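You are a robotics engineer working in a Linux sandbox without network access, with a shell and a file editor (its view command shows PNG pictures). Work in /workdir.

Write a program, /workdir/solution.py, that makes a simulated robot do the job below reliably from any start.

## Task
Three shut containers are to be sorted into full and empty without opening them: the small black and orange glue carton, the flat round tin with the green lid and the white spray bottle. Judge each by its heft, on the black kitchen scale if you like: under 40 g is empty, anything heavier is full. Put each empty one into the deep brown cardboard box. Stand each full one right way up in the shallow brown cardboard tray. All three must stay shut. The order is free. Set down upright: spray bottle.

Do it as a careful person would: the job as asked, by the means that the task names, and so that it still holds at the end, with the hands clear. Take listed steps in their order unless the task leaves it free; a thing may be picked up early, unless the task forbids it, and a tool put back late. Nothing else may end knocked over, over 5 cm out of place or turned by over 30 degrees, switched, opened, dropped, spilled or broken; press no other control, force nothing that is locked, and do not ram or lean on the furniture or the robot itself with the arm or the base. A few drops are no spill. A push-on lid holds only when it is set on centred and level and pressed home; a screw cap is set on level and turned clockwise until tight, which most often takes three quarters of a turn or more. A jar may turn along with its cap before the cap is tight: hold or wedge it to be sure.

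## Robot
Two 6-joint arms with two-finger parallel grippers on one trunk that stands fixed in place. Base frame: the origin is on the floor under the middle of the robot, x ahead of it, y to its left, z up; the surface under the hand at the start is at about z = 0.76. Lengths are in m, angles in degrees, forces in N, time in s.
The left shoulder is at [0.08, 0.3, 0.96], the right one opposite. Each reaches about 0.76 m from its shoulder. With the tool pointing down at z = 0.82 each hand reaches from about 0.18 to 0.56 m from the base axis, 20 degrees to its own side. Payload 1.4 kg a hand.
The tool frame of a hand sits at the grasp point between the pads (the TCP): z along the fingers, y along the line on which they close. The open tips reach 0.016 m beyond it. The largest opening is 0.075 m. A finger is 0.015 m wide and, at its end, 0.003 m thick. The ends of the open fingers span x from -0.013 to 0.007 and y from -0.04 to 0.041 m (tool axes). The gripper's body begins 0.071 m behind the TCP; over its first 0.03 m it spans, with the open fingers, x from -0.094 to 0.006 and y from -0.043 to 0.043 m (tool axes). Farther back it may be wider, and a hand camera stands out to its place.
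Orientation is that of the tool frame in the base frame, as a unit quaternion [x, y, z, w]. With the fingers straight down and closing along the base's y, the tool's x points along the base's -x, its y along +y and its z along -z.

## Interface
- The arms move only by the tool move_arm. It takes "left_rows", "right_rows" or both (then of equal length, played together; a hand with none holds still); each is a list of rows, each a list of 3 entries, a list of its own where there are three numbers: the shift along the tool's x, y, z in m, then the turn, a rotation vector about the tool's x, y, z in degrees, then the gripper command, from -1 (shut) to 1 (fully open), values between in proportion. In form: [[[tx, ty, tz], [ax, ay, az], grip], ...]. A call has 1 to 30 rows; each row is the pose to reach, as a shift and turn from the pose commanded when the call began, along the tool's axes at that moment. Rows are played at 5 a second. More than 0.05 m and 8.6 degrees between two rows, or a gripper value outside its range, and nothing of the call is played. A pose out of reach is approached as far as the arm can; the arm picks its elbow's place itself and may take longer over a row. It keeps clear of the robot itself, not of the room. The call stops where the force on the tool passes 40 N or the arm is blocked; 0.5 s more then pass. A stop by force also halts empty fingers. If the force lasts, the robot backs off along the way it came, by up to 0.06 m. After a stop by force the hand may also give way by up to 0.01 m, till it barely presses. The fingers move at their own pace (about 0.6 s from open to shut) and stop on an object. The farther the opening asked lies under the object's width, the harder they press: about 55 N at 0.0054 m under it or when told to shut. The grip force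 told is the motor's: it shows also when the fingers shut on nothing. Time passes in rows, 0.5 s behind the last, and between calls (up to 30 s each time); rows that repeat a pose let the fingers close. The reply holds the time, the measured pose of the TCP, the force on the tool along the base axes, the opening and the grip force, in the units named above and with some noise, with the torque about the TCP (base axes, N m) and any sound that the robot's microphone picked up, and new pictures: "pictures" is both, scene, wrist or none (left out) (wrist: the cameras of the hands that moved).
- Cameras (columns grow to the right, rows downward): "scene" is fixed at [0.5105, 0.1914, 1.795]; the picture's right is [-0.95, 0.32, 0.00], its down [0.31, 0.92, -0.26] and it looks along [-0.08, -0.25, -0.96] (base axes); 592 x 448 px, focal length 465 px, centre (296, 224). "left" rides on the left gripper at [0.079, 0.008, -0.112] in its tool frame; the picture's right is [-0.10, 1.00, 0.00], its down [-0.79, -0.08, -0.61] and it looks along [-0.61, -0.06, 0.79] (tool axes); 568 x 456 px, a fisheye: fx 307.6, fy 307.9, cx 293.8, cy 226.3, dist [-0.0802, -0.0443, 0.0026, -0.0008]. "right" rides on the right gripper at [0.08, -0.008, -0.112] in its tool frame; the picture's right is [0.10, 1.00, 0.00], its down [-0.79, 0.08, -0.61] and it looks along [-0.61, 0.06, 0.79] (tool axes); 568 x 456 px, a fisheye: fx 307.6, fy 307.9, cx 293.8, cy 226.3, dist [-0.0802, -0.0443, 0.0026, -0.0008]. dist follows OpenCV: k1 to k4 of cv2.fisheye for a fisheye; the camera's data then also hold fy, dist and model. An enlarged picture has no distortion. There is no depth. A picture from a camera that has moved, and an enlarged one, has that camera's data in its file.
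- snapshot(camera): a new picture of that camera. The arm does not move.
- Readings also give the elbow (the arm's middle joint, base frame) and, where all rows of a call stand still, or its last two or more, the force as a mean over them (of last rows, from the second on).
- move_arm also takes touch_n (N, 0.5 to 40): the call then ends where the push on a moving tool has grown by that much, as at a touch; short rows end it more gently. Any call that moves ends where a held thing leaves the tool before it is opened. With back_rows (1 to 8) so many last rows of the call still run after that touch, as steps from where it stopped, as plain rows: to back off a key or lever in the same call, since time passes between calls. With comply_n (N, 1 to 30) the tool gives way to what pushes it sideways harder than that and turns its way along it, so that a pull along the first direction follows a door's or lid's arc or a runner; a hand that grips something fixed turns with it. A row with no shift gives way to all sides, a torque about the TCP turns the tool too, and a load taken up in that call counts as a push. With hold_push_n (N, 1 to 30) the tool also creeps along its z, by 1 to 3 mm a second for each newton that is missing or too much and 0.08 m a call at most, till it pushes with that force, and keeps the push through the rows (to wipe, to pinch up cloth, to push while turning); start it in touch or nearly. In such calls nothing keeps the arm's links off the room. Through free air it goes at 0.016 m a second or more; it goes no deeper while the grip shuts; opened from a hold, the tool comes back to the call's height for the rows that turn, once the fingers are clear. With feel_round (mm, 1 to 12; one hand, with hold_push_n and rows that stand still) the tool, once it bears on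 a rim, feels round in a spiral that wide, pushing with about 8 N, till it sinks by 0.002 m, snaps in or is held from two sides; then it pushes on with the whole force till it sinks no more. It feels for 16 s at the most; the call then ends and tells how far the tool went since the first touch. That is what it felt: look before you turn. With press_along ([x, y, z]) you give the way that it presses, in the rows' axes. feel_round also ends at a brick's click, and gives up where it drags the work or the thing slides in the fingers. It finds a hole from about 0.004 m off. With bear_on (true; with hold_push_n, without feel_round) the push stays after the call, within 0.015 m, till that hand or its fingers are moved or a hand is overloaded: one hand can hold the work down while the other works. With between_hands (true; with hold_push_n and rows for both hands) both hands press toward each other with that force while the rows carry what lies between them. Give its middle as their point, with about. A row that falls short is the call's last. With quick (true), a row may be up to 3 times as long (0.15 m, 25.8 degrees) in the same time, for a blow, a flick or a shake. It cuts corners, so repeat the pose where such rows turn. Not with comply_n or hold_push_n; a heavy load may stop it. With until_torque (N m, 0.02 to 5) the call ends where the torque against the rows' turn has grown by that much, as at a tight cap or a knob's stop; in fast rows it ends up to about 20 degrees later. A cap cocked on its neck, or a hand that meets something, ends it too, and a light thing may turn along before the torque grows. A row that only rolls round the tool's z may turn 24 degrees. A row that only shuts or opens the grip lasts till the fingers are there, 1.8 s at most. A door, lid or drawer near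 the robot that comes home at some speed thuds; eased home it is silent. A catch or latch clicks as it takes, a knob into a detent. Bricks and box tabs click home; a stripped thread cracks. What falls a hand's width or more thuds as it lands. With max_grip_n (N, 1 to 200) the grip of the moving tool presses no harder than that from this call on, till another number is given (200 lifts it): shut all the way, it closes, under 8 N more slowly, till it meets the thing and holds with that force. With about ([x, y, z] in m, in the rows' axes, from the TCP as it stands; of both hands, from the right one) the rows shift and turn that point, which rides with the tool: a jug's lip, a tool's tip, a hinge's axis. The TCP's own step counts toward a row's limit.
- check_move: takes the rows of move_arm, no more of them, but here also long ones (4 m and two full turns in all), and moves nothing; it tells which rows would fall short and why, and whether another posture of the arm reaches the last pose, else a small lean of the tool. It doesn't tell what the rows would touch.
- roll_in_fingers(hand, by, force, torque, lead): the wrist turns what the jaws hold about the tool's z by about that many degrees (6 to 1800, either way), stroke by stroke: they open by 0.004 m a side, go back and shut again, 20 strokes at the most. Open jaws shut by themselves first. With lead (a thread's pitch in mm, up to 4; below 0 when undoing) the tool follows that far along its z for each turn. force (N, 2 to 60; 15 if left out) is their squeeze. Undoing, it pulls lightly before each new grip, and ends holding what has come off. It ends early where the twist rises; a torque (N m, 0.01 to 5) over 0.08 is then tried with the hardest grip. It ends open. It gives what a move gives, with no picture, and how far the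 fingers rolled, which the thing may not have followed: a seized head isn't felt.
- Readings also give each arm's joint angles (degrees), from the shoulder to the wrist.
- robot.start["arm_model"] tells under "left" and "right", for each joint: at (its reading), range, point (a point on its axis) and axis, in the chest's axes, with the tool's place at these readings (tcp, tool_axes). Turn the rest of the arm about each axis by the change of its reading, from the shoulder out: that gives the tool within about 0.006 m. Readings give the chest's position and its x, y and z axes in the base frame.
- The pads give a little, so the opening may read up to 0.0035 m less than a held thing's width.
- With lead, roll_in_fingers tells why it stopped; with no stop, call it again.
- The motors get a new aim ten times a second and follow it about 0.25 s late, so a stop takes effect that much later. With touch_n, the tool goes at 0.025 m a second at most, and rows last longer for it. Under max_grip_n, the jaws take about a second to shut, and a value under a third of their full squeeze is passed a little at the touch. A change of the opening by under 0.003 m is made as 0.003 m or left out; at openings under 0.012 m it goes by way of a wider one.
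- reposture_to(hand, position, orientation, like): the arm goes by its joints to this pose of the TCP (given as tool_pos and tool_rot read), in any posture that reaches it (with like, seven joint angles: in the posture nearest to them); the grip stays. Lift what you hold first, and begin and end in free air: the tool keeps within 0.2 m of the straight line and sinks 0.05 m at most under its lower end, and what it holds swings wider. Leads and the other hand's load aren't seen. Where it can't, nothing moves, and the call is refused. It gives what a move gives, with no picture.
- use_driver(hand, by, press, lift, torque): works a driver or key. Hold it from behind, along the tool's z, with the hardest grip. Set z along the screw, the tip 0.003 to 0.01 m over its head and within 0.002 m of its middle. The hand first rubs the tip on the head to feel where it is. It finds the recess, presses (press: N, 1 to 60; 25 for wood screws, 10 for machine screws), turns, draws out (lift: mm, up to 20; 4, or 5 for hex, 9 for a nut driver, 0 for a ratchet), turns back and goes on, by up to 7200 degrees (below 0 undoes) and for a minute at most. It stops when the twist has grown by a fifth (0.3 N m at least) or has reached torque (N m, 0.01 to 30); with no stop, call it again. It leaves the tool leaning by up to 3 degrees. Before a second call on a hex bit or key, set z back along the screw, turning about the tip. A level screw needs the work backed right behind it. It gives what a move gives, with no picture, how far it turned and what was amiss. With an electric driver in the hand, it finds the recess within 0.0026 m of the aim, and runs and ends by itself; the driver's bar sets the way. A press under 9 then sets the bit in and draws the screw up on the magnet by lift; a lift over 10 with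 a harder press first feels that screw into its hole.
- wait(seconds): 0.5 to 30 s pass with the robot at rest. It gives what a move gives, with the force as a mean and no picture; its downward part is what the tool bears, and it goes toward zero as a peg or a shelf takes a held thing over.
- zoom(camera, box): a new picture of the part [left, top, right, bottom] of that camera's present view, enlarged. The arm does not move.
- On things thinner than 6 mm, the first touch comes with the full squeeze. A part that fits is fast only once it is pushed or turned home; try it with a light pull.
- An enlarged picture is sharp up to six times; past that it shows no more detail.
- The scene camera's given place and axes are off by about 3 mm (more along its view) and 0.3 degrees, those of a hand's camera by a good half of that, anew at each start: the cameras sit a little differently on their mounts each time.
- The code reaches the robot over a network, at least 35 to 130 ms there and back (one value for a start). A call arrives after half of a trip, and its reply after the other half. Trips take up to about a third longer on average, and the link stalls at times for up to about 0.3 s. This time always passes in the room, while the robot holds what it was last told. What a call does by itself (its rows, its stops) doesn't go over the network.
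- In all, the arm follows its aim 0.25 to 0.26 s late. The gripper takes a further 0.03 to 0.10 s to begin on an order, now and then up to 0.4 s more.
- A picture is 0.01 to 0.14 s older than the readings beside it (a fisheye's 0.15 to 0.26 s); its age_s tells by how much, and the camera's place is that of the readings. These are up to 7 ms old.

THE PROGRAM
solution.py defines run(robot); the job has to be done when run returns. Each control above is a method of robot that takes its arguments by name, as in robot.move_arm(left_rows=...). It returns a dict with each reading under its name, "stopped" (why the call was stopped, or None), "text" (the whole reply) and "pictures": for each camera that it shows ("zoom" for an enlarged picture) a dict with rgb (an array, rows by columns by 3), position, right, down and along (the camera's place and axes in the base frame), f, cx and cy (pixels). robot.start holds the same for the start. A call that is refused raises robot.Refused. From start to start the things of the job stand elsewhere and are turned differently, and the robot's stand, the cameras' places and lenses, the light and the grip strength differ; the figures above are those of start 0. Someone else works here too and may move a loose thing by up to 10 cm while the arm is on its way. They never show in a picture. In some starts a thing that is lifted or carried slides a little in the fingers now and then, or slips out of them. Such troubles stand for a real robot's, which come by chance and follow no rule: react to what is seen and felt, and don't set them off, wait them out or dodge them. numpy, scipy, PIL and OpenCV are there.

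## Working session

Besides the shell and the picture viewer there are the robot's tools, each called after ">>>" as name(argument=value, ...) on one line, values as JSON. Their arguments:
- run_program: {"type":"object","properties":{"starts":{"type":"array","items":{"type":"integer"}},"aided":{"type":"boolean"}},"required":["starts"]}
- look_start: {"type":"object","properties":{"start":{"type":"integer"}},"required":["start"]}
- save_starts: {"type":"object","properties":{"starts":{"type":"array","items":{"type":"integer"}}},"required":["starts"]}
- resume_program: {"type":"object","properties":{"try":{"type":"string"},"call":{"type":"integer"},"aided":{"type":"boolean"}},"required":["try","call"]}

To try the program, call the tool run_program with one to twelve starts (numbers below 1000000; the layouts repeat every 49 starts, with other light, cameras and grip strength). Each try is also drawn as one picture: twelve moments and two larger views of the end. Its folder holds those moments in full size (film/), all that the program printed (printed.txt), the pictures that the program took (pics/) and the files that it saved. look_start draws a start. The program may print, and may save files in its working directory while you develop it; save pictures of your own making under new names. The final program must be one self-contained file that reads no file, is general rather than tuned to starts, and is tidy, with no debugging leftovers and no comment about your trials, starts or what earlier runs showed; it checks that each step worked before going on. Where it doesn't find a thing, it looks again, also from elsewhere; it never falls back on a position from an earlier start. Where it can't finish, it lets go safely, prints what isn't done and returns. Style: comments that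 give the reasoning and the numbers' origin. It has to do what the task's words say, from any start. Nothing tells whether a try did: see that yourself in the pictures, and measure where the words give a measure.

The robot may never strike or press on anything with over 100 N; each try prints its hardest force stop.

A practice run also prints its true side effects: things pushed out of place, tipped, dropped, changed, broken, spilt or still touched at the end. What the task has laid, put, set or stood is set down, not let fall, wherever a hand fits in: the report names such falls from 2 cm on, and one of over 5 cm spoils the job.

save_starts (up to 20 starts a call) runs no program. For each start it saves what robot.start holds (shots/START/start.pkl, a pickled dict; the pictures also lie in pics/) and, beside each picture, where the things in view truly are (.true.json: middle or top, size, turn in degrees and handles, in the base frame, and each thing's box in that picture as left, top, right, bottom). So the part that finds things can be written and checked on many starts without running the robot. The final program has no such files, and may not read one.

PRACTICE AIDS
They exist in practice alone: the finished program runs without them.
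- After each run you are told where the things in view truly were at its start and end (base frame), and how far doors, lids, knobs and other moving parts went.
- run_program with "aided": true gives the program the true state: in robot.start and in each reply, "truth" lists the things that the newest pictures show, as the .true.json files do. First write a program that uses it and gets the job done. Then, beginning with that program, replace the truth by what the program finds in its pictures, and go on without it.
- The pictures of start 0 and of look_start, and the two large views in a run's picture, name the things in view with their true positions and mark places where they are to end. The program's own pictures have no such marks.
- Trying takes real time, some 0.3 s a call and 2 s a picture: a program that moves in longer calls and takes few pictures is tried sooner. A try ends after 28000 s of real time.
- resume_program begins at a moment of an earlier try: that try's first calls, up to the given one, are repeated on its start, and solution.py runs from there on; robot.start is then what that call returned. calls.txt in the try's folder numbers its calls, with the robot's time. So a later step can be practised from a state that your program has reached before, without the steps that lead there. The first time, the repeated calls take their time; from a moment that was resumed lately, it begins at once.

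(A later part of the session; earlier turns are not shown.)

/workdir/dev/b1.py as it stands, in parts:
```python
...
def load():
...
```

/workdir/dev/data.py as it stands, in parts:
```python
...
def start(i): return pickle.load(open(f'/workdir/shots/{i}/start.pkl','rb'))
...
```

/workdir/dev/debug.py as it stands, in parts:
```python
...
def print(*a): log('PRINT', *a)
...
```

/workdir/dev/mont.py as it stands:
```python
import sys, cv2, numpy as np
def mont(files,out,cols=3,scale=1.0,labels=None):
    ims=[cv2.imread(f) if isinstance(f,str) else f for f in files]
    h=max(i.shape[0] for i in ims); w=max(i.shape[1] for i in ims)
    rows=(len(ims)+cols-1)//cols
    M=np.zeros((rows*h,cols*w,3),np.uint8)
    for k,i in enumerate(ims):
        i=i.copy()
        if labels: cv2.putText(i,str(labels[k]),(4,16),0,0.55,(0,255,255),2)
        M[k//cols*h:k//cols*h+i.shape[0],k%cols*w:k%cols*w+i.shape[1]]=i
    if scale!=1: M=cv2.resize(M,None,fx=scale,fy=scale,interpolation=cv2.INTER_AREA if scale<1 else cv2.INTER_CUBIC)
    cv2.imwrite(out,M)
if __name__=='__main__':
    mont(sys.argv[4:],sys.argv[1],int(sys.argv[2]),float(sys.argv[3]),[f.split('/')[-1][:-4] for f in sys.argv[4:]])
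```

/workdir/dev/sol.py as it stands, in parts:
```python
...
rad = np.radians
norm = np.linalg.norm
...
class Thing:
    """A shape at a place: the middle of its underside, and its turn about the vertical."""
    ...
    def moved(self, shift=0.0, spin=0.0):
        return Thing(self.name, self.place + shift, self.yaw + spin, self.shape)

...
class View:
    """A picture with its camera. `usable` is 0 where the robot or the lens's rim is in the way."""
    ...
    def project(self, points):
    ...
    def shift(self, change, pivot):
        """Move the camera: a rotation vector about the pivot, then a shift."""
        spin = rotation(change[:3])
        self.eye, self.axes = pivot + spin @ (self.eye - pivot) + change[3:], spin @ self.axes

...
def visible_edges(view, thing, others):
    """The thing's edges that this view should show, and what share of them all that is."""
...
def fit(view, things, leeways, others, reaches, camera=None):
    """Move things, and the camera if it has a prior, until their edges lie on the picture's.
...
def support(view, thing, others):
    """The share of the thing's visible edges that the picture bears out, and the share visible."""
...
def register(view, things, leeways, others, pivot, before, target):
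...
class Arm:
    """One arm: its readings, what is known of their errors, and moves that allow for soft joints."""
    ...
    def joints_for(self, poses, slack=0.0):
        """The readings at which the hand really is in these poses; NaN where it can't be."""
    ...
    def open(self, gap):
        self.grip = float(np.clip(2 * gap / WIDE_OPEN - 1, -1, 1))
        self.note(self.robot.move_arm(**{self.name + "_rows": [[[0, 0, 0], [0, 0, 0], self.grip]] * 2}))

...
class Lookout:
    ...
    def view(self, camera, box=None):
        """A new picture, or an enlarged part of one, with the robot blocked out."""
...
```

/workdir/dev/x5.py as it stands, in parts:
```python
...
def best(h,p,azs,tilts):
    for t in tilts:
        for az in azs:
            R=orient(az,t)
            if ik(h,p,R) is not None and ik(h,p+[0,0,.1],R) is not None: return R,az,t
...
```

```bash
cd /workdir && grep -v creep runs/031_start43/log.txt | cut -c1-220 | sed -n '1,26p;73,93p'; ls runs/031_start43/o*; python3 dev/mont.py /tmp/m.png 2 0.8 runs/031_start43/o096_right.jpg runs/031_start43/o093_scene.jpg
```

```text
[  2   3.1 c  0]    go left [367.7 299.8 954.5  -0.2   0.2] miss [-1.  -0.5 -0.1 -0.1 -0.2] load 0.0 heft -0.3 gap 74.9
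[  6  10.9 c  0]    go right [ 369.4 -299.1  954.5    0.6    0.5] miss [-0.9 -0.4  0.4  0.1 -0.3] load 0.0 heft -1.1 gap 74.9
[ 12  15.6 c  1]    sightings scene box [(1.85, [480.0, -269.0])]
[ 15  15.6 c  2]    sightings scene tray [(1.88, [436.0, 240.0]), (1.68, [493.0, -273.0]), (1.56, [482.0, -273.0])]
[ 15  15.6 c  4]    sightings scene scale []
[ 16  15.6 c  5]    sightings scene bottle [(1.76, [551.0, 45.0])]
[ 17  15.6 c  6]    sightings scene carton [(1.97, [364.0, -141.0])]
[ 18  15.6 c  7]    sightings scene tin [(1.94, [551.0, -97.0])]
[ 18  15.6 c  7] survey tray:0.76/1.00 box:0.93/1.00 bottle:0.92/1.00 carton:0.94/1.00 tin:1.00/1.00
[ 18  15.6 c  7]       tray[435.8 240.3 760. ]@17 err[-2.2  1.3  0. ]@0
[ 18  15.6 c  7]       box[ 480.2 -269.   760. ]@90 err[0.2 1.  0. ]@0
[ 18  15.6 c  7]       bottle[550.8  45.  760. ]@4 err[-2.2  0.7  0. ]@-1
[ 18  15.6 c  7]       carton[ 364.3 -140.6  760. ]@103 err[1.9 1.6 0. ]@0
[ 18  15.6 c  7]       tin[550.9 -97.5 760. ]@0 err[0.9 2.5 0. ]@0
[ 20  28.3 c 11] look left None dpose [13.2  6.4  4.7 -0.3 -2.9] dthing None tray:0.70/0.78 box:0.77/1.00 bottle:0.30/0.27 carton:0.93/1.00 tin:0.49/0.50 
[ 22  35.8 c 11] look left None dpose [-5.9 -8.2 -6.6  0.3  0.8] dthing None tray:0.74/0.69 bottle:0.61/0.32 
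[ 24  42.0 c 12] look left None dpose [-5.8  9.1  7.1 -0.8  0.9] dthing None tray:0.63/0.41 box:0.72/0.42 bottle:0.46/0.34 carton:0.42/1.00 tin:0.70/0.58 
[ 28  53.7 c 16] look right None dpose [-2.  -3.4 -0.8 -2.  -3.9] dthing None tray:0.86/1.00 box:0.94/0.97 bottle:0.61/0.22 carton:0.65/1.00 tin:0.91/1.00 
[ 30  59.6 c 16] look right None dpose [ 0.3  4.8 -2.5  0.1  0.7] dthing None tray:0.93/0.93 box:0.91/0.87 bottle:0.69/0.40 carton:0.84/1.00 
[ 32  64.9 c 17] look right None dpose [ 3.2  0.7 -5.5 -0.1 -0.1] dthing None tray:0.74/0.52 box:0.93/0.72 bottle:0.77/0.35 carton:0.59/0.61 tin:0.60/1.00 
[ 36  74.3 c 19]    sightings scene scale []
[ 36  74.3 c 19] survey tray:0.77/1.00 box:0.93/1.00 bottle:0.92/1.00 carton:0.93/1.00 tin:1.00/1.00
[ 36  74.3 c 19] LOOKAROUND ['scale']
[ 38  80.2 c 19] look right None dpose [ 2.  -0.2  4.7 -0.4 -0.6] dthing None tray:0.92/0.58 box:0.90/0.91 bottle:0.75/0.84 carton:0.79/1.00 tin:0.76/0.47 
[ 38  80.2 c 21]    sightings right scale [(1.63, [481.0, -517.0])]
[ 40  87.3 c 21] TAKE right carton [ 365.1 -143.9  787.   103.4  -10. ] gap 0.075 cost 1.3 care 1 bottle skew 0
[ 89 185.2 c 25] look right carton dpose [-0.2 -0.9  0.   0.   0.1] dthing [-2.3 -0.4] box:0.98/0.44 carton:0.98/1.00 carton[ 476.9 -268.9  764. ]@90 err[1.  1.1 0. ]@-1
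[ 93 194.1 c 26] survey tray:0.76/1.00 box:0.83/1.00 bottle:0.93/1.00 carton:0.78/1.00 tin:1.00/1.00 scale:0.83/0.11
[ 93 194.1 c 26]       box[ 479.1 -268.9  760. ]@90 err[-0.9  1.1  0. ]@-0
[ 93 194.1 c 26]       carton[ 476.9 -268.9  764. ]@90 err[1.  1.1 0. ]@-1
[ 93 194.1 c 26] TAKE right tin [ 547.6 -100.5  780.    42.4   10. ] gap 0.075 cost 3.0 care 1 bottle skew 42
[ 96 203.1 c 26] look right tin dpose [-5.4 -2.9 -1.8  0.5 -1.4] dthing [5.4 3. ] tray:0.80/0.68 box:0.65/0.23 bottle:0.31/0.27 tin:0.84/1.00 tin[556.3 -94.5 760. ]@0 err[6.3 5.5 0. ]@0
[ 97 205.0 c 26] STOPPED stopped in row 4 (right hand): the force on the tool passed its limit at 40 N (the readings are from after the stop); the commanded pose is now the measured one
[ 98 205.9 c 26] PRINT Trying again: the right arm was stopped in row 4 (right hand): the force on the tool passed its limit at 40 N (the readings are from after the stop); the commanded pose is now the measured one.
[ 99 208.1 c 26] STOPPED stopped in row 8 (right hand): the force on the tool passed its limit at 40 N (the readings are from after the stop); the commanded pose is now the measured one
[100 209.0 c 26] PRINT Trying again: the right arm was stopped in row 8 (right hand): the force on the tool passed its limit at 40 N (the readings are from after the stop); the commanded pose is now the measured one.
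[105 218.7 c 26]    sightings scene tin [(1.95, [551.0, -97.0])]
[105 218.7 c 26] survey tray:0.76/1.00 box:0.87/1.00 bottle:0.92/1.00 carton:0.91/1.00 tin:1.00/1.00 scale:0.83/0.11
[105 218.7 c 26]       tin[551.  -97.5 760. ]@0 err[1.  2.5 0. ]@0
[105 218.7 c 27] TAKE right tin [ 547.6 -100.5  780.    42.4   10. ] gap 0.075 cost 4.3 care 1 bottle skew 42
[108 228.0 c 27] look right tin dpose [-2.1 -1.1 -1.2  0.1  0. ] dthing [3.9 1.3] tray:0.74/0.63 box:0.75/0.19 bottle:0.24/0.29 tin:1.00/1.00 tin[554.9 -96.2 760. ]@0 err[4.9 3.8 0. ]@0
[109 230.0 c 27] STOPPED stopped in row 5 (right hand): the force on the tool passed its limit at 40 N (the readings are from after the stop); the commanded pose is now the measured one
[110 230.9 c 27] PRINT Trying again: the right arm was stopped in row 5 (right hand): the force on the tool passed its limit at 40 N (the readings are from after the stop); the commanded pose is now the measured one.
[111 232.9 c 27] STOPPED stopped in row 7 (right hand): the force on the tool passed its limit at 40 N (the readings are from after the stop); the commanded pose is now the measured one
[112 233.8 c 27] PRINT Trying again: the right arm was stopped in row 7 (right hand): the force on the tool passed its limit at 40 N (the readings are from after the stop); the commanded pose is now the measured one.
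[116 243.8 c 27] survey tray:0.76/1.00 box:0.81/1.00 bottle:0.92/1.00 carton:0.84/1.00 tin:0.63/1.00 scale:0.83/0.11
[116 243.8 c 27]       tin[554.9 -96.2 760. ]@0 err[4.9 3.8 0. ]@0
runs/031_start43/o018_scene.jpg
runs/031_start43/o020_left.jpg
runs/031_start43/o022_left.jpg
runs/031_start43/o024_left.jpg
runs/031_start43/o028_right.jpg
runs/031_start43/o030_right.jpg
runs/031_start43/o032_right.jpg
runs/031_start43/o036_scene.jpg
runs/031_start43/o038_right.jpg
runs/031_start43/o043_right.jpg
runs/031_start43/o046_right.jpg
runs/031_start43/o052_scene.jpg
runs/031_start43/o053_right.jpg
runs/031_start43/o060_right.jpg
runs/031_start43/o062_right.jpg
runs/031_start43/o065_right.jpg
runs/031_start43/o069_scene.jpg
runs/031_start43/o071_right.jpg
runs/031_start43/o074_right.jpg
runs/031_start43/o080_scene.jpg
runs/031_start43/o081_right.jpg
runs/031_start43/o089_right.jpg
runs/031_start43/o093_scene.jpg
runs/031_start43/o096_right.jpg
runs/031_start43/o105_scene.jpg
runs/031_start43/o108_right.jpg
runs/031_start43/o116_scene.jpg
runs/031_start43/o119_left.jpg
runs/031_start43/o122_left.jpg
runs/031_start43/o155_scene.jpg
runs/031_start43/o174_left.jpg
runs/031_start43/o179_scene.jpg
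runs/031_start43/o182_right.jpg
runs/031_start43/o185_right.jpg
runs/031_start43/o192_scene.jpg
runs/031_start43/o193_right.jpg
runs/031_start43/o202_right.jpg
runs/031_start43/o204_right.jpg
runs/031_start43/o207_right.jpg
runs/031_start43/o210_scene.jpg
runs/031_start43/o212_right.jpg
runs/031_start43/o215_right.jpg
runs/031_start43/o222_scene.jpg
runs/031_start43/o223_right.jpg
runs/031_start43/o230_right.jpg
runs/031_start43/o234_scene.jpg
```

```bash
cd /workdir && ls runs/031_start43 | grep -v "^[oLs][0-9]"; sed -n '94,103p' runs/031_start43/calls.txt | cut -c1-300; cd dev; cat > /tmp/j.py <<'EOF'
import sys; sys.path.insert(0,'/workdir/dev')
from sol import *
import pickle
np.set_printoptions(precision=1,suppress=True)
th,errs,_,rs,todo=pickle.load(open('/workdir/runs/031_start43/s093.pkl','rb'))
e=errs[1]; print(np.degrees(e[:9]), e[9:15]*1000)
class R: start={}
a=Arm.__new__(Arm); a.side=-1; a.errors=e; a.load=0; a.grasp=None
for dz in (0.06,0.045,0.03,0.015,0):
    p=np.array([.553,-.0975,.780+dz,rad(42.4),rad(10)]); q=a.joints_for(p,rad(10)); print(dz,np.degrees(q))
EOF
python3 /tmp/j.py; python3 - <<'EOF'
import pickle
s=pickle.load(open('/workdir/shots/0/start.pkl','rb'))
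for j in s['arm_model']['right']['joints'] if 'joints' in s['arm_model']['right'] else s['arm_model']['right']: print(j)
EOF
```

```text
calls.txt
film
film.png
log.txt
pics
printed.txt
solution.py
94 199.0 s move_arm
95 203.1 s move_arm
96 203.2 s snapshot
97 205.0 s move_arm
98 205.9 s reposture_to
99 208.1 s move_arm
100 209.0 s reposture_to
101 213.4 s move_arm
102 217.9 s move_arm
103 218.7 s reposture_to
[-0.5 -0.1  0.4  4.3 -0.5  0.8  0.8 -0.4  0.6] [ 1.5  2.2 -4.8 20.3  2.3 -7. ]
0.06 [ 23.6  72.   21.5  73.3  86.  -20.6]
0.045 [ 23.6  72.1  24.6  70.1  86.  -20.6]
0.03 [ 23.6  71.   30.1  65.6  86.  -20.6]
0.015 [ 23.6  70.9  33.8  62.1  86.  -20.6]
0 [ 23.6  71.3  36.4  59.1  86.  -20.6]
at
range
point
axis
slides
tcp
tool_axes
```

View /tmp/m.png

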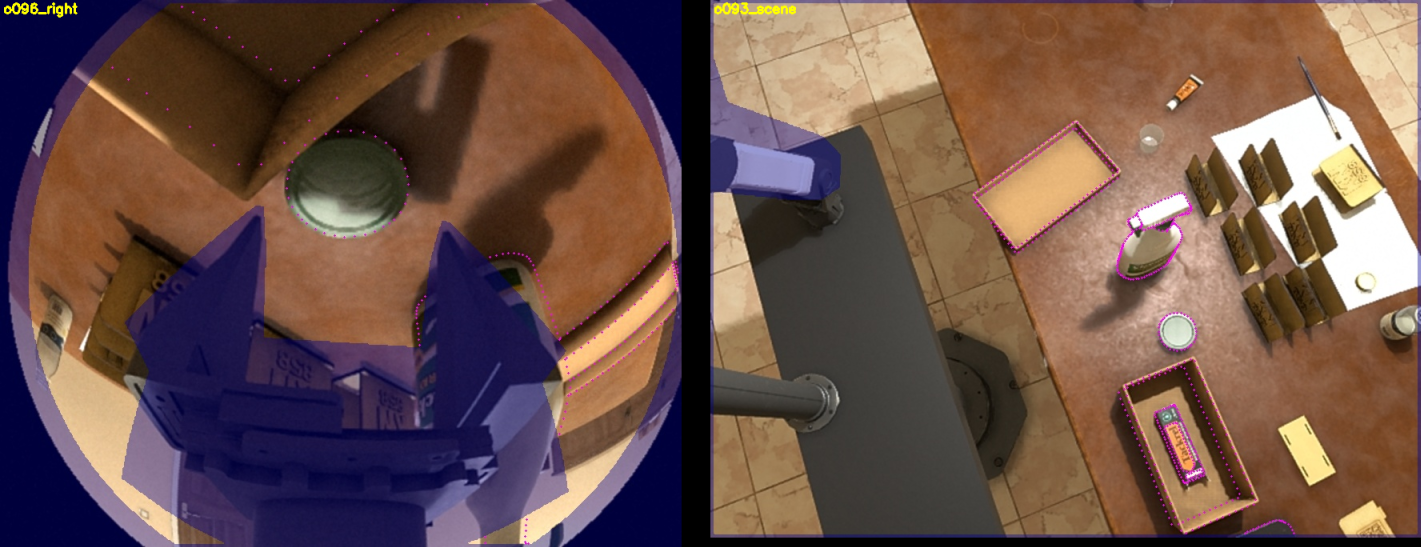

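```bash
cd /workdir/dev && grep -c "STOPPED.*force" ../runs/0{28,29,30,31}_*/log.txt | grep -v ":0"; cat > b1.py <<'EOF'
import sys, pickle, glob, time
from sol import *
np.set_printoptions(precision=1,suppress=True,linewidth=200)
def load(f):
    d=pickle.load(open(f,'rb'))
    rgb=cv2.imdecode(d['png'],1)
    v=View(dict(rgb=rgb,position=d['eye'],right=d['axes'][:,0],down=d['axes'][:,1],along=d['axes'][:,2],f=d['focal'][0],fy=d['focal'][1],cx=d['centre'][0],cy=d['centre'][1],dist=d['dist']))
    v.usable=np.unpackbits(d['usable'])[:v.usable.size].reshape(v.usable.shape).astype(np.float32)
    others=[Thing(n,p,y) for n,p,y,_ in d['others']]
    things=[t for t in others if t.name in d['things']]
    return v,things,others,d['pivot'],d['before'],d['target'],d
def draw(view,things,f):
    im = cv2.resize(np.ascontiguousarray(view.rgb[..., ::-1]), None, fx=1.5, fy=1.5, interpolation=cv2.INTER_CUBIC)
    for t in things:
        for u in view.project(visible_edges(view, t, things)[0][:, 0]): cv2.circle(im, (int(u[0] * 1.5), int(u[1] * 1.5)), 1, (255, 0, 255), -1)
    cv2.imwrite(f,im)
def score_of(view,fitted,others,target):
    return sum((b-.3)*s*(1+(t.name==target)) for t in fitted for b,s in [support(view,t,others)])
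def heavy(v,things,others,pivot,before,target,n=30):
    rng=np.random.default_rng(0); best=None
    starts=[np.zeros(6)]+list(rng.multivariate_normal(np.zeros(6),before*2.0,n))
    for k,c in enumerate(starts):
        tr=copy.copy(v); tr.shift(c,pivot)
        le=[0.008 if t.name==target else 0.002 for t in things]
        fitted,ch,after=fit(tr,things,le,others,(20,14,10,6,4,3,2) if k%2==0 else (10,6,4,3,2),(pivot+c[3:],before,c))
        s=score_of(tr,fitted,others,target)-0.005*ch@np.linalg.solve(before,ch)
        if best is None or s>best[0]: best=(s,tr,fitted,ch)
    return best
def rel(view,fitted,target,pivot,change):
    # where the target lies as seen from the tool
    t=next((t for t in fitted if t.name==target),None)
    if t is None: return None
    return (t.place-view.eye)@view.axes
if __name__=='__main__':
    files=sorted(glob.glob(sys.argv[1]))[int(sys.argv[2])::int(sys.argv[3])]
    out={}
    for f in files:
        v,things,others,pivot,before,target,d=load(f)
        t0=time.process_time()
        sc,tr,fitted,sup,ch,after=register(v,things,[],others,pivot,before,target); t1=time.process_time()
        al={t.name:t for t in things}|{t.name:t for t in fitted}
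        s0=score_of(tr,al.values(),others,target)-0.005*ch@np.linalg.solve(before,ch)
        s1,tr1,f1,ch1=heavy(v,things,others,pivot,before,target)
        if s0>s1: s1,tr1,f1,ch1=s0,tr,list(al.values()),ch
        out[f]=(s1,tr1.eye,tr1.axes,[(t.name,t.place,t.yaw) for t in f1],ch1)
        r0,r1=rel(tr,al.values(),target,pivot,ch),rel(tr1,f1,target,pivot,ch1)
        print(f[-21:],target,'%.2f %.2f'%(s0,s1),'cam',norm(ch[3:]-ch1[3:]).round(4)*1000,np.degrees(norm(ch[:3]-ch1[:3])).round(1),'rel',None if r0 is None else round(norm(r0-r1)*1000,1),'t %.1f'%(t1-t0),flush=True)
    pickle.dump(out,open(f'/tmp/ref_{sys.argv[2]}.pkl','wb'))
EOF
export OMP_NUM_THREADS=1 OPENBLAS_NUM_THREADS=1; (timeout 1500 python3 b1.py '../runs/031_*/L*.pkl' 0 2 > /tmp/b0.txt 2>&1 &) ; (timeout 1500 python3 b1.py '../runs/031_*/L*.pkl' 1 2 > /tmp/b1.txt 2>&1 &); sleep 120; wc -l /tmp/b0.txt /tmp/b1.txt; head -20 /tmp/b0.txt
```

```text
../runs/031_start43/log.txt:4
  41 /tmp/b0.txt
  43 /tmp/b1.txt
  84 total
/031_start35/L022.pkl None 2.04 2.07 cam 2.1 0.7 rel None t 4.6
/031_start35/L026.pkl None 1.26 1.27 cam 0.3 0.0 rel None t 0.5
/031_start35/L032.pkl None 1.69 1.73 cam 0.1 0.0 rel None t 0.4
/031_start35/L040.pkl carton 1.86 1.90 cam 0.2 0.1 rel 0.1 t 0.6
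/031_start35/L058.pkl carton 1.82 1.82 cam 0.1 0.1 rel 0.2 t 0.2
/031_start35/L069.pkl carton 1.61 1.67 cam 0.3 0.1 rel 0.2 t 0.2
/031_start35/L084.pkl carton 1.68 1.70 cam 0.1 0.1 rel 0.1 t 0.2
/031_start35/L089.pkl carton 1.34 1.37 cam 0.0 0.0 rel 0.0 t 0.1
/031_start35/L098.pkl carton 1.72 1.72 cam 0.0 0.0 rel 0.0 t 0.2
/031_start35/L113.pkl carton 2.09 2.14 cam 1.9 0.5 rel 0.3 t 0.3
/031_start35/L124.pkl tin 1.57 1.58 cam 0.3 0.0 rel 0.2 t 0.2
/031_start35/L140.pkl tin 1.95 1.95 cam 0.1 0.1 rel 0.1 t 0.1
/031_start35/L145.pkl tin 2.00 2.00 cam 0.0 0.0 rel 0.1 t 0.1
/031_start35/L153.pkl tin 1.88 1.90 cam 0.0 0.0 rel 0.0 t 0.2
/031_start35/L170.pkl tin 1.97 2.03 cam 1.0 0.2 rel 1.6 t 0.4
/031_start35/L180.pkl bottle 0.72 0.74 cam 0.3 0.1 rel 0.4 t 0.1
/031_start36/L026.pkl None 2.00 2.05 cam 1.0 0.1 rel None t 4.5
/031_start36/L030.pkl None 1.47 1.51 cam 0.3 0.1 rel None t 0.3
/031_start36/L036.pkl None 1.92 1.96 cam 0.4 0.1 rel None t 0.3
/031_start36/L044.pkl carton 2.08 2.12 cam 0.3 0.1 rel 0.1 t 0.3
```

```bash
sleep 420; cat /tmp/b0.txt /tmp/b1.txt | wc -l; cat /tmp/b0.txt /tmp/b1.txt | sort | awk '($4-$3>0.2) || ($9!="None" && $9>3.5)'
```

```text
367
/031_start39/L081.pkl box 1.70 1.74 cam 0.8 0.2 rel 3.6 t 0.4
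/031_start39/L088.pkl carton 1.87 2.02 cam 0.3 0.1 rel 3.6 t 0.4
/031_start39/L122.pkl tin 2.43 2.64 cam 0.4 0.1 rel 1.0 t 0.1
/031_start39/L147.pkl tin 1.50 2.05 cam 0.8 0.1 rel 2.6 t 0.4
/031_start40/L032.pkl None 1.92 2.17 cam 14.6 3.4 rel None t 4.7
/031_start40/L037.pkl None 0.81 1.27 cam 10.3 5.0 rel None t 0.6
/031_start40/L048.pkl carton 1.35 1.93 cam 1.8 3.1 rel 2.1 t 0.7
/031_start40/L086.pkl carton 2.25 2.54 cam 0.9 0.4 rel 0.2 t 0.6
/031_start40/L135.pkl scale 2.26 2.67 cam 1.1 0.2 rel 0.9 t 0.1
/031_start40/L138.pkl tin 2.38 2.70 cam 0.1 0.0 rel 2.2 t 0.1
/031_start40/L202.pkl bottle 1.84 2.20 cam 11.2 0.8 rel 12.8 t 0.4
/031_start40/L221.pkl tray 0.40 0.62 cam 12.200000000000001 1.5 rel 13.9 t 0.2
/031_start41/L034.pkl None 1.54 1.81 cam 5.5 0.4 rel None t 0.4
/031_start41/L042.pkl carton 1.22 1.62 cam 0.9 0.5 rel 4.0 t 0.4
/031_start42/L030.pkl None 1.67 1.88 cam 4.6 0.6 rel None t 0.4
/031_start42/L176.pkl tin 1.80 2.03 cam 3.2 0.9 rel 3.1 t 0.3
/031_start43/L020.pkl None 1.72 1.95 cam 30.8 4.2 rel None t 3.2
/031_start43/L096.pkl tin 1.57 1.79 cam 2.7 0.3 rel 1.9 t 0.3
/031_start43/L204.pkl scale 2.04 2.31 cam 2.2 0.5 rel 0.7 t 0.1
/031_start43/L230.pkl tin 1.47 1.98 cam 1.3 0.5 rel 3.5 t 0.4
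/031_start44/L025.pkl None 2.32 2.62 cam 4.3 0.8 rel None t 4.8
/031_start44/L154.pkl bottle 0.58 0.60 cam 2.6 1.1 rel 4.7 t 0.1
/031_start45/L040.pkl carton 0.52 1.09 cam 0.3 0.2 rel 12.2 t 0.2
/031_start45/L125.pkl scale 2.26 2.50 cam 1.1 0.2 rel 0.5 t 0.1
/031_start45/L128.pkl tin 2.51 2.72 cam 0.1 0.0 rel 0.1 t 0.1
/031_start46/L024.pkl None 1.91 2.21 cam 8.5 1.3 rel None t 4.1
/031_start46/L083.pkl carton 0.27 0.39 cam 0.1 0.0 rel 4.7 t 0.1
/031_start46/L264.pkl bottle 0.87 1.13 cam 2.9 0.7 rel 2.3 t 0.2
/031_start48/L025.pkl None 1.10 1.42 cam 5.7 0.9 rel None t 0.4
```

```bash
cd /workdir/dev && cat > b2.py <<'EOF'
from b1 import *
ref={}
for k in (0,1): ref|=pickle.load(open(f'/tmp/ref_{k}.pkl','rb'))
n=0
for f in sys.argv[1:]:
    f='../runs/'+f+'.pkl'
    v,things,others,pivot,before,target,d=load(f)
    sc,tr,fitted,sup,ch,after=register(v,things,[],others,pivot,before,target)
    al={t.name:t for t in others}|{t.name:t for t in fitted}
    draw(tr,list(al.values()),f'/tmp/r{n}a.jpg')
    s1,eye,axes,ff,ch1=ref[f]; v.eye,v.axes=eye,axes
    al|={a:Thing(a,b,c) for a,b,c in ff}
    draw(v,list(al.values()),f'/tmp/r{n}b.jpg'); n+=1
    print(f,np.degrees(ch[:3]),ch[3:]*1000,np.degrees(ch1[:3]),ch1[3:]*1000,np.degrees(np.sqrt(np.diag(before)[:3])),1000*np.sqrt(np.diag(before)[3:]))
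EOF
python3 b2.py 031_start40/L221 031_start40/L202 && python3 mont.py /tmp/m.png 2 0.8 /tmp/r0a.jpg /tmp/r0b.jpg /tmp/r1a.jpg /tmp/r1b.jpg; grep -v creep ../runs/031_start40/log.txt | cut -c1-230 | grep -v "   go" | tail -28
```

```text
../runs/031_start40/L221.pkl [-0.2 -0.9  0.1] [-1.  -0.5 10.9] [-0.2  0.6  0.1] [-0.9  0.  -1.3] [0.4 0.4 0.4] [2.8 2.4 2.2]
../runs/031_start40/L202.pkl [ 0.1 -0.9 -0.4] [-0.3 -2.7 -3.3] [ 0.7 -0.4 -0.5] [-0.2  1.3  7.2] [0.6 0.6 0.5] [3.7 3.1 3. ]
[159 281.7 c 41] PRINT The bottle weighs about 796 g.
[159 281.7 c 41] DELIVER tray [ 502.8  251.1 1012.6  -36.8   59.8] height 52 care 1 bottle
[183 302.0 c 41] survey tray:0.93/0.58 scale:0.84/0.89 bottle:0.47/0.20 carton:0.64/1.00 tin:0.94/1.00 box:0.89/1.00
[183 302.0 c 41]       bottle[507.6 247.  793.6]@143 err[ 2.   1.2 -9.4]@0
[183 302.0 c 41] SETDOWN [ 502.8  251.1 1012.6  -36.8   59.8] at [ 502.2  251.1 1042.2  -36.6   59.2]
[195 312.4 c 41] LOWERED -10.6
[202 320.5 c 42] look left bottle dpose [-0.  -1.9 -3.5 -0.2  1. ] dthing [ 0.3 -4.3] tray:0.92/0.22 scale:0.64/0.62 bottle:0.57/0.60 tin:0.92/1.00 box:0.83/1.00 bottle[513.1 239.9 764. ]@140 err[ 1.5 -4.9  0. ]@-3
[207 328.4 c 42]    sightings scene bottle [(1.74, [504.0, 251.0])]
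[207 328.4 c 42] survey tray:0.86/0.95 scale:0.81/0.89 bottle:0.78/1.00 carton:0.64/1.00 tin:0.91/1.00 box:0.87/1.00
[207 328.4 c 42]       bottle[504.3 250.5 764. ]@144 err[-7.3  5.7  0. ]@1
[207 328.4 c 42] TAKE right tin [ 514.3 -512.1  797.9  -25.    38. ] gap 0.075 cost 0.8 care 1 bottle skew 19
[209 335.1 c 43] look right tin dpose [ 2.9  0.3 -5.4 -0.1  0.4] dthing [-1.9  2.9] scale:0.62/0.64 tin:1.00/1.00 box:0.95/0.70 tin[ 519.6 -512.5  778. ]@-44 err[-7.4  7.5  0. ]@-0
[212 339.7 c 43] look right tin dpose [ 1.  -0.5  0.  -0.2  0. ] dthing [ 0.9 -0.4] scale:0.65/0.75 tin:1.00/1.00 box:0.98/0.72 tin[ 520.5 -512.9  778. ]@-44 err[-6.5  7.1  0. ]@-0
[216 347.6 c 43]    shut gap 65.5 [ 512.6 -509.2  797.8  -24.9   37.6]
[217 349.2 c 43] DELIVER tray [519.2 130.9 783.8  57.   37.6] height 52 care 1 bottle
[220 358.3 c 43] survey tray:0.83/0.62 scale:0.82/0.89 bottle:0.77/1.00 carton:0.66/1.00 tin:0.00/0.00 box:0.88/1.00
[220 358.3 c 43]       tin[523.1 135.9 813.8]@38 err[-0.9 16.9  3.8]@0
[221 358.3 c 44] look right tray dpose [-3.6 -2.  13.1  0.4 -1. ] dthing [2.6 1.6] tray:0.69/0.61 bottle:0.62/0.23 tin:0.15/0.85 tray[517.9 199.2 760. ]@99 err[-7.1  8.2  0. ]@1
[221 358.3 c 44] SETDOWN [522.2 132.6 783.8  57.3  37.6] at [514.7 126.6 846.8  57.3  35.9]
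[225 366.6 c 44] LOWERED 14.7
[229 371.8 c 44] LOSE tin
[229 371.8 c 44] PRINT Trying again: the tin isn't where it was.
[234 382.6 c 44]    sightings scene tin [(2.0, [530.0, 143.0])]
[234 382.6 c 44] survey tray:0.80/0.96 scale:0.81/0.89 bottle:0.75/1.00 carton:0.65/1.00 box:0.88/1.00 tin:1.00/1.00
[234 382.6 c 44]       tray[517.9 199.2 760. ]@99 err[-7.1  8.2  0. ]@1
[234 382.6 c 44]       tin[529.6 142.8 764. ]@0 err[-8.4  7.8  0. ]@0
[234 382.6 c 44] PRINT All three are sorted.
[234 382.6 c 44] END
```

View /tmp/m.png

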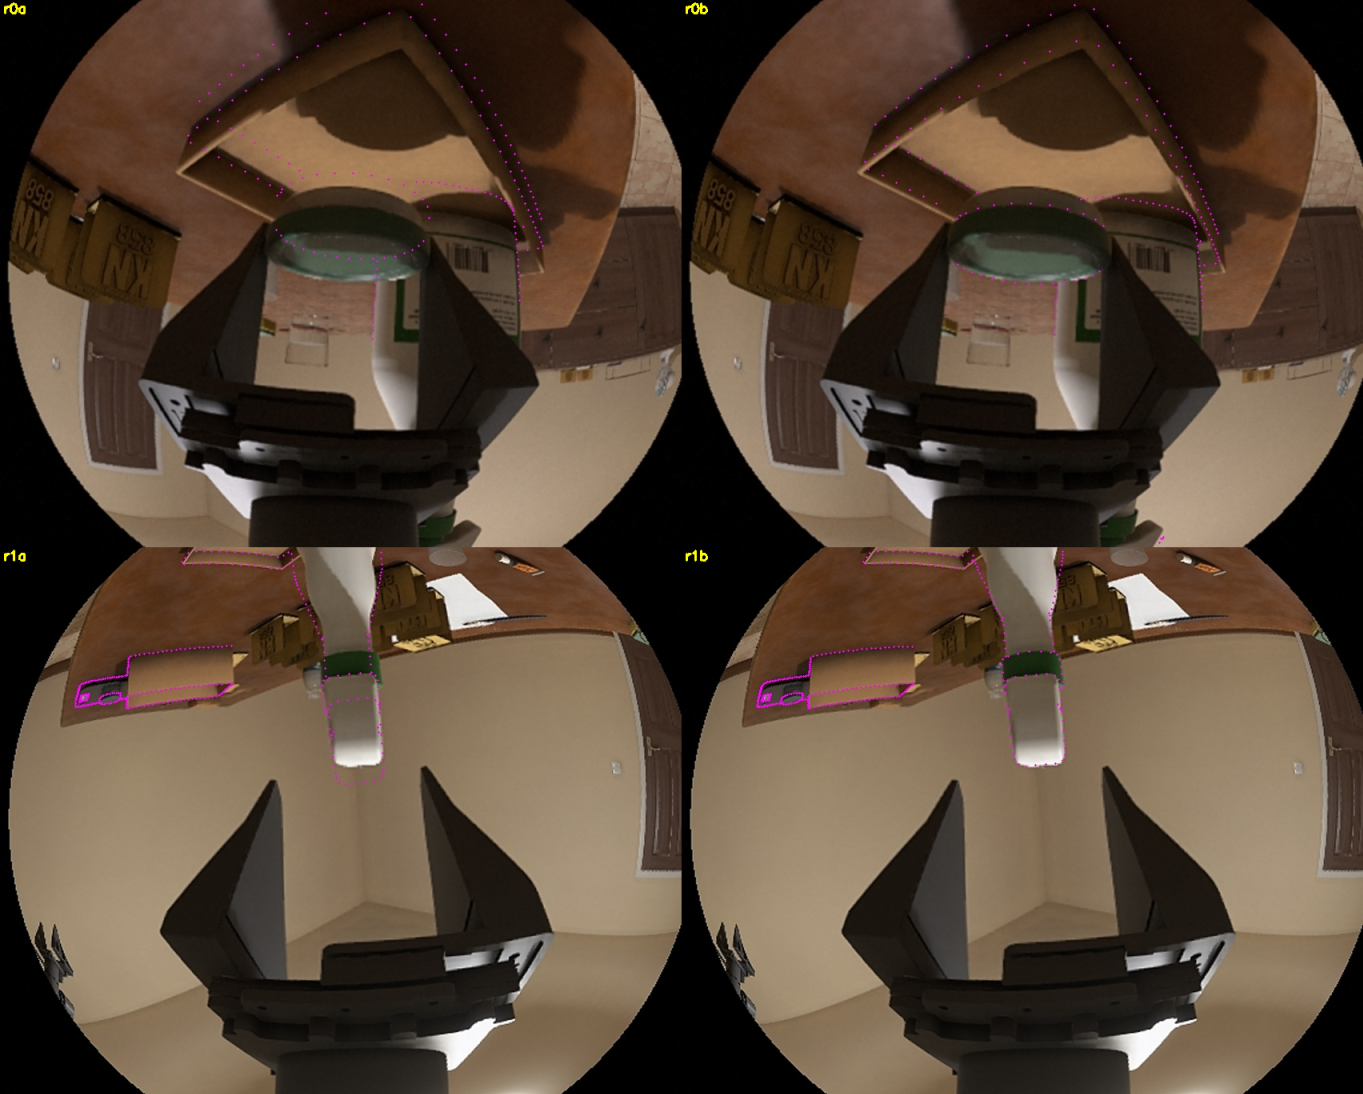

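```bash
cd /workdir/dev && cat > b3.py <<'EOF'
from b1 import *
import os
def reg(view, things, others, pivot, before, target, hops=10, R=((16,10,6,3,2),(6,4,3,2)), jit=0.004, spread=1.5, drop=False):
    random=np.random.default_rng(0)
    def attempt(things, change, reaches):
        trial=copy.copy(view); trial.shift(change,pivot)
        leeways=[0.008 if t.name==target else 0.002 for t in things]
        fitted,change,after=fit(trial,things,leeways,others,reaches,(pivot+change[3:],before,change))
        sup=[support(trial,t,others) for t in fitted]
        score=sum((b-.3)*s*(1+(t.name==target)) for t,(b,s) in zip(fitted,sup))-0.01*change@np.linalg.solve(before,change)
        return score,trial,fitted,sup,change,after
    distance = norm(next(t for t in things if t.name == target).place - view.eye) if target else 0.3
    doubt = np.sqrt(np.trace(before[:3, :3]) / 3 + (np.trace(before[3:, 3:]) / 3 + 0.004 ** 2) / distance ** 2)
    grid = rad(2.5) * np.array(list(itertools.product(range(-4, 5), repeat=2)))
    spins=grid[norm(grid,axis=1)<2.5*doubt]@view.axes[:,:2].T
    best=max((attempt(things,np.r_[s,np.cross(view.eye-pivot,s)],(10,6,3)) for s in spins),key=lambda r:r[0])
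    for k in range(hops):
        c=random.multivariate_normal(np.zeros(6),before)*min(spread,rad(2)/doubt)
        start=(best[4] if k%3 or doubt>rad(2) else 0)+c
        th=[t.moved(np.append(random.normal(0,jit,2),0)) if t.name==target else t for t in things]
        r=attempt(th,start,R[k%len(R)])
        if r[0]>best[0]: best=r
    return best
V={'h0':dict(hops=0),'h12':dict(hops=12),'h12c':dict(hops=12,R=((20,12,7,4,2),)),'h24':dict(hops=24), 'h12s':dict(hops=12,spread=1.0,jit=0.006)}
if __name__=='__main__':
    part=int(sys.argv[1]); ref=pickle.load(open(f'/tmp/ref_{part}.pkl','rb'))
    hard=[l.split()[0] for k in (0,1) for l in open(f'/tmp/b{k}.txt') if float(l.split()[3])-float(l.split()[2])>0.12 or (l.split()[8]!='None' and float(l.split()[8])>2)]
    res={}
    for f in ref:
        if f[-21:] not in hard: continue
        v,things,others,pivot,before,target,d=load(f)
        s1,eye,axes,ff,ch1=ref[f]; s1-=0.005*ch1@np.linalg.solve(before,ch1); w=copy.copy(v); w.eye,w.axes=eye,axes
        out={'ref':(s1,ch1,rel(w,[Thing(*a) for a in ff],target,0,0),0)}
        for n in sys.argv[2:]:
            t0=time.process_time(); r=reg(v,things,others,pivot,before,target,**V[n]); out[n]=(r[0],r[4],rel(r[1],r[2],target,0,0),time.process_time()-t0)
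        res[f]=out
    old=pickle.load(open(f'/tmp/res_{part}.pkl','rb')) if os.path.exists(f'/tmp/res_{part}.pkl') else {}
    for f in res: res[f]=old.get(f,{})|res[f]
    pickle.dump(res,open(f'/tmp/res_{part}.pkl','wb'))
EOF
cat > b4.py <<'EOF'
import pickle,numpy as np
res={}
for k in (0,1): res|=pickle.load(open(f'/tmp/res_{k}.pkl','rb'))
names=list(next(iter(res.values())))
print(len(res))
for n in names:
    d=[];e=[];c=[];t=[];bad=[]
    for f,o in res.items():
        b=max(o.values(),key=lambda r:r[0]); d.append(b[0]-o[n][0]); t.append(o[n][3]); c.append(np.linalg.norm(b[1][3:]-o[n][1][3:])*1000)
        if b[2] is not None: e.append(np.linalg.norm(b[2]-o[n][2])*1000)
        if c[-1]>7 or (b[2] is not None and e[-1]>5): bad.append(f[17:-4])
    print(n,'deficit mean %.3f max %.2f'%(np.mean(d),np.max(d)),'rel mean %.1f max %.1f'%(np.mean(e),np.max(e)),'cam mean %.1f max %.1f'%(np.mean(c),np.max(c)),'t %.1f'%np.mean(t),bad)
EOF
export OMP_NUM_THREADS=1 OPENBLAS_NUM_THREADS=1; rm -f /tmp/res_*.pkl; (python3 b3.py 0 h0 h12 h12c h24 h12s &  python3 b3.py 1 h0 h12 h12c h24 h12s; wait); python3 b4.py
```

```text
52
ref deficit mean 0.026 max 0.19 rel mean 1.4 max 9.2 cam mean 1.0 max 17.5 t 0.0 ['43/L020', '44/L140', '44/L154', '45/L089', '46/L083']
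h0 deficit mean 0.224 max 0.68 rel mean 3.0 max 13.7 cam mean 3.0 max 14.3 t 0.6 ['39/L081', '40/L032', '40/L037', '40/L202', '43/L020', '44/L140', '39/L088', '40/L221', '45/L040', '46/L024', '46/L083', '46/L264']
h12 deficit mean 0.053 max 0.29 rel mean 1.5 max 10.9 cam mean 1.2 max 6.5 t 1.3 ['39/L071', '44/L140', '45/L040', '46/L083']
h12c deficit mean 0.069 max 0.55 rel mean 1.1 max 8.5 cam mean 1.3 max 10.3 t 1.4 ['39/L071', '39/L081', '40/L037']
h24 deficit mean 0.030 max 0.15 rel mean 1.1 max 7.5 cam mean 0.9 max 7.5 t 2.0 ['39/L071', '43/L020', '44/L140', '46/L083']
h12s deficit mean 0.076 max 0.39 rel mean 2.3 max 15.9 cam mean 1.5 max 10.0 t 1.3 ['39/L081', '44/L140', '48/L025', '39/L088', '45/L040', '46/L083']
```

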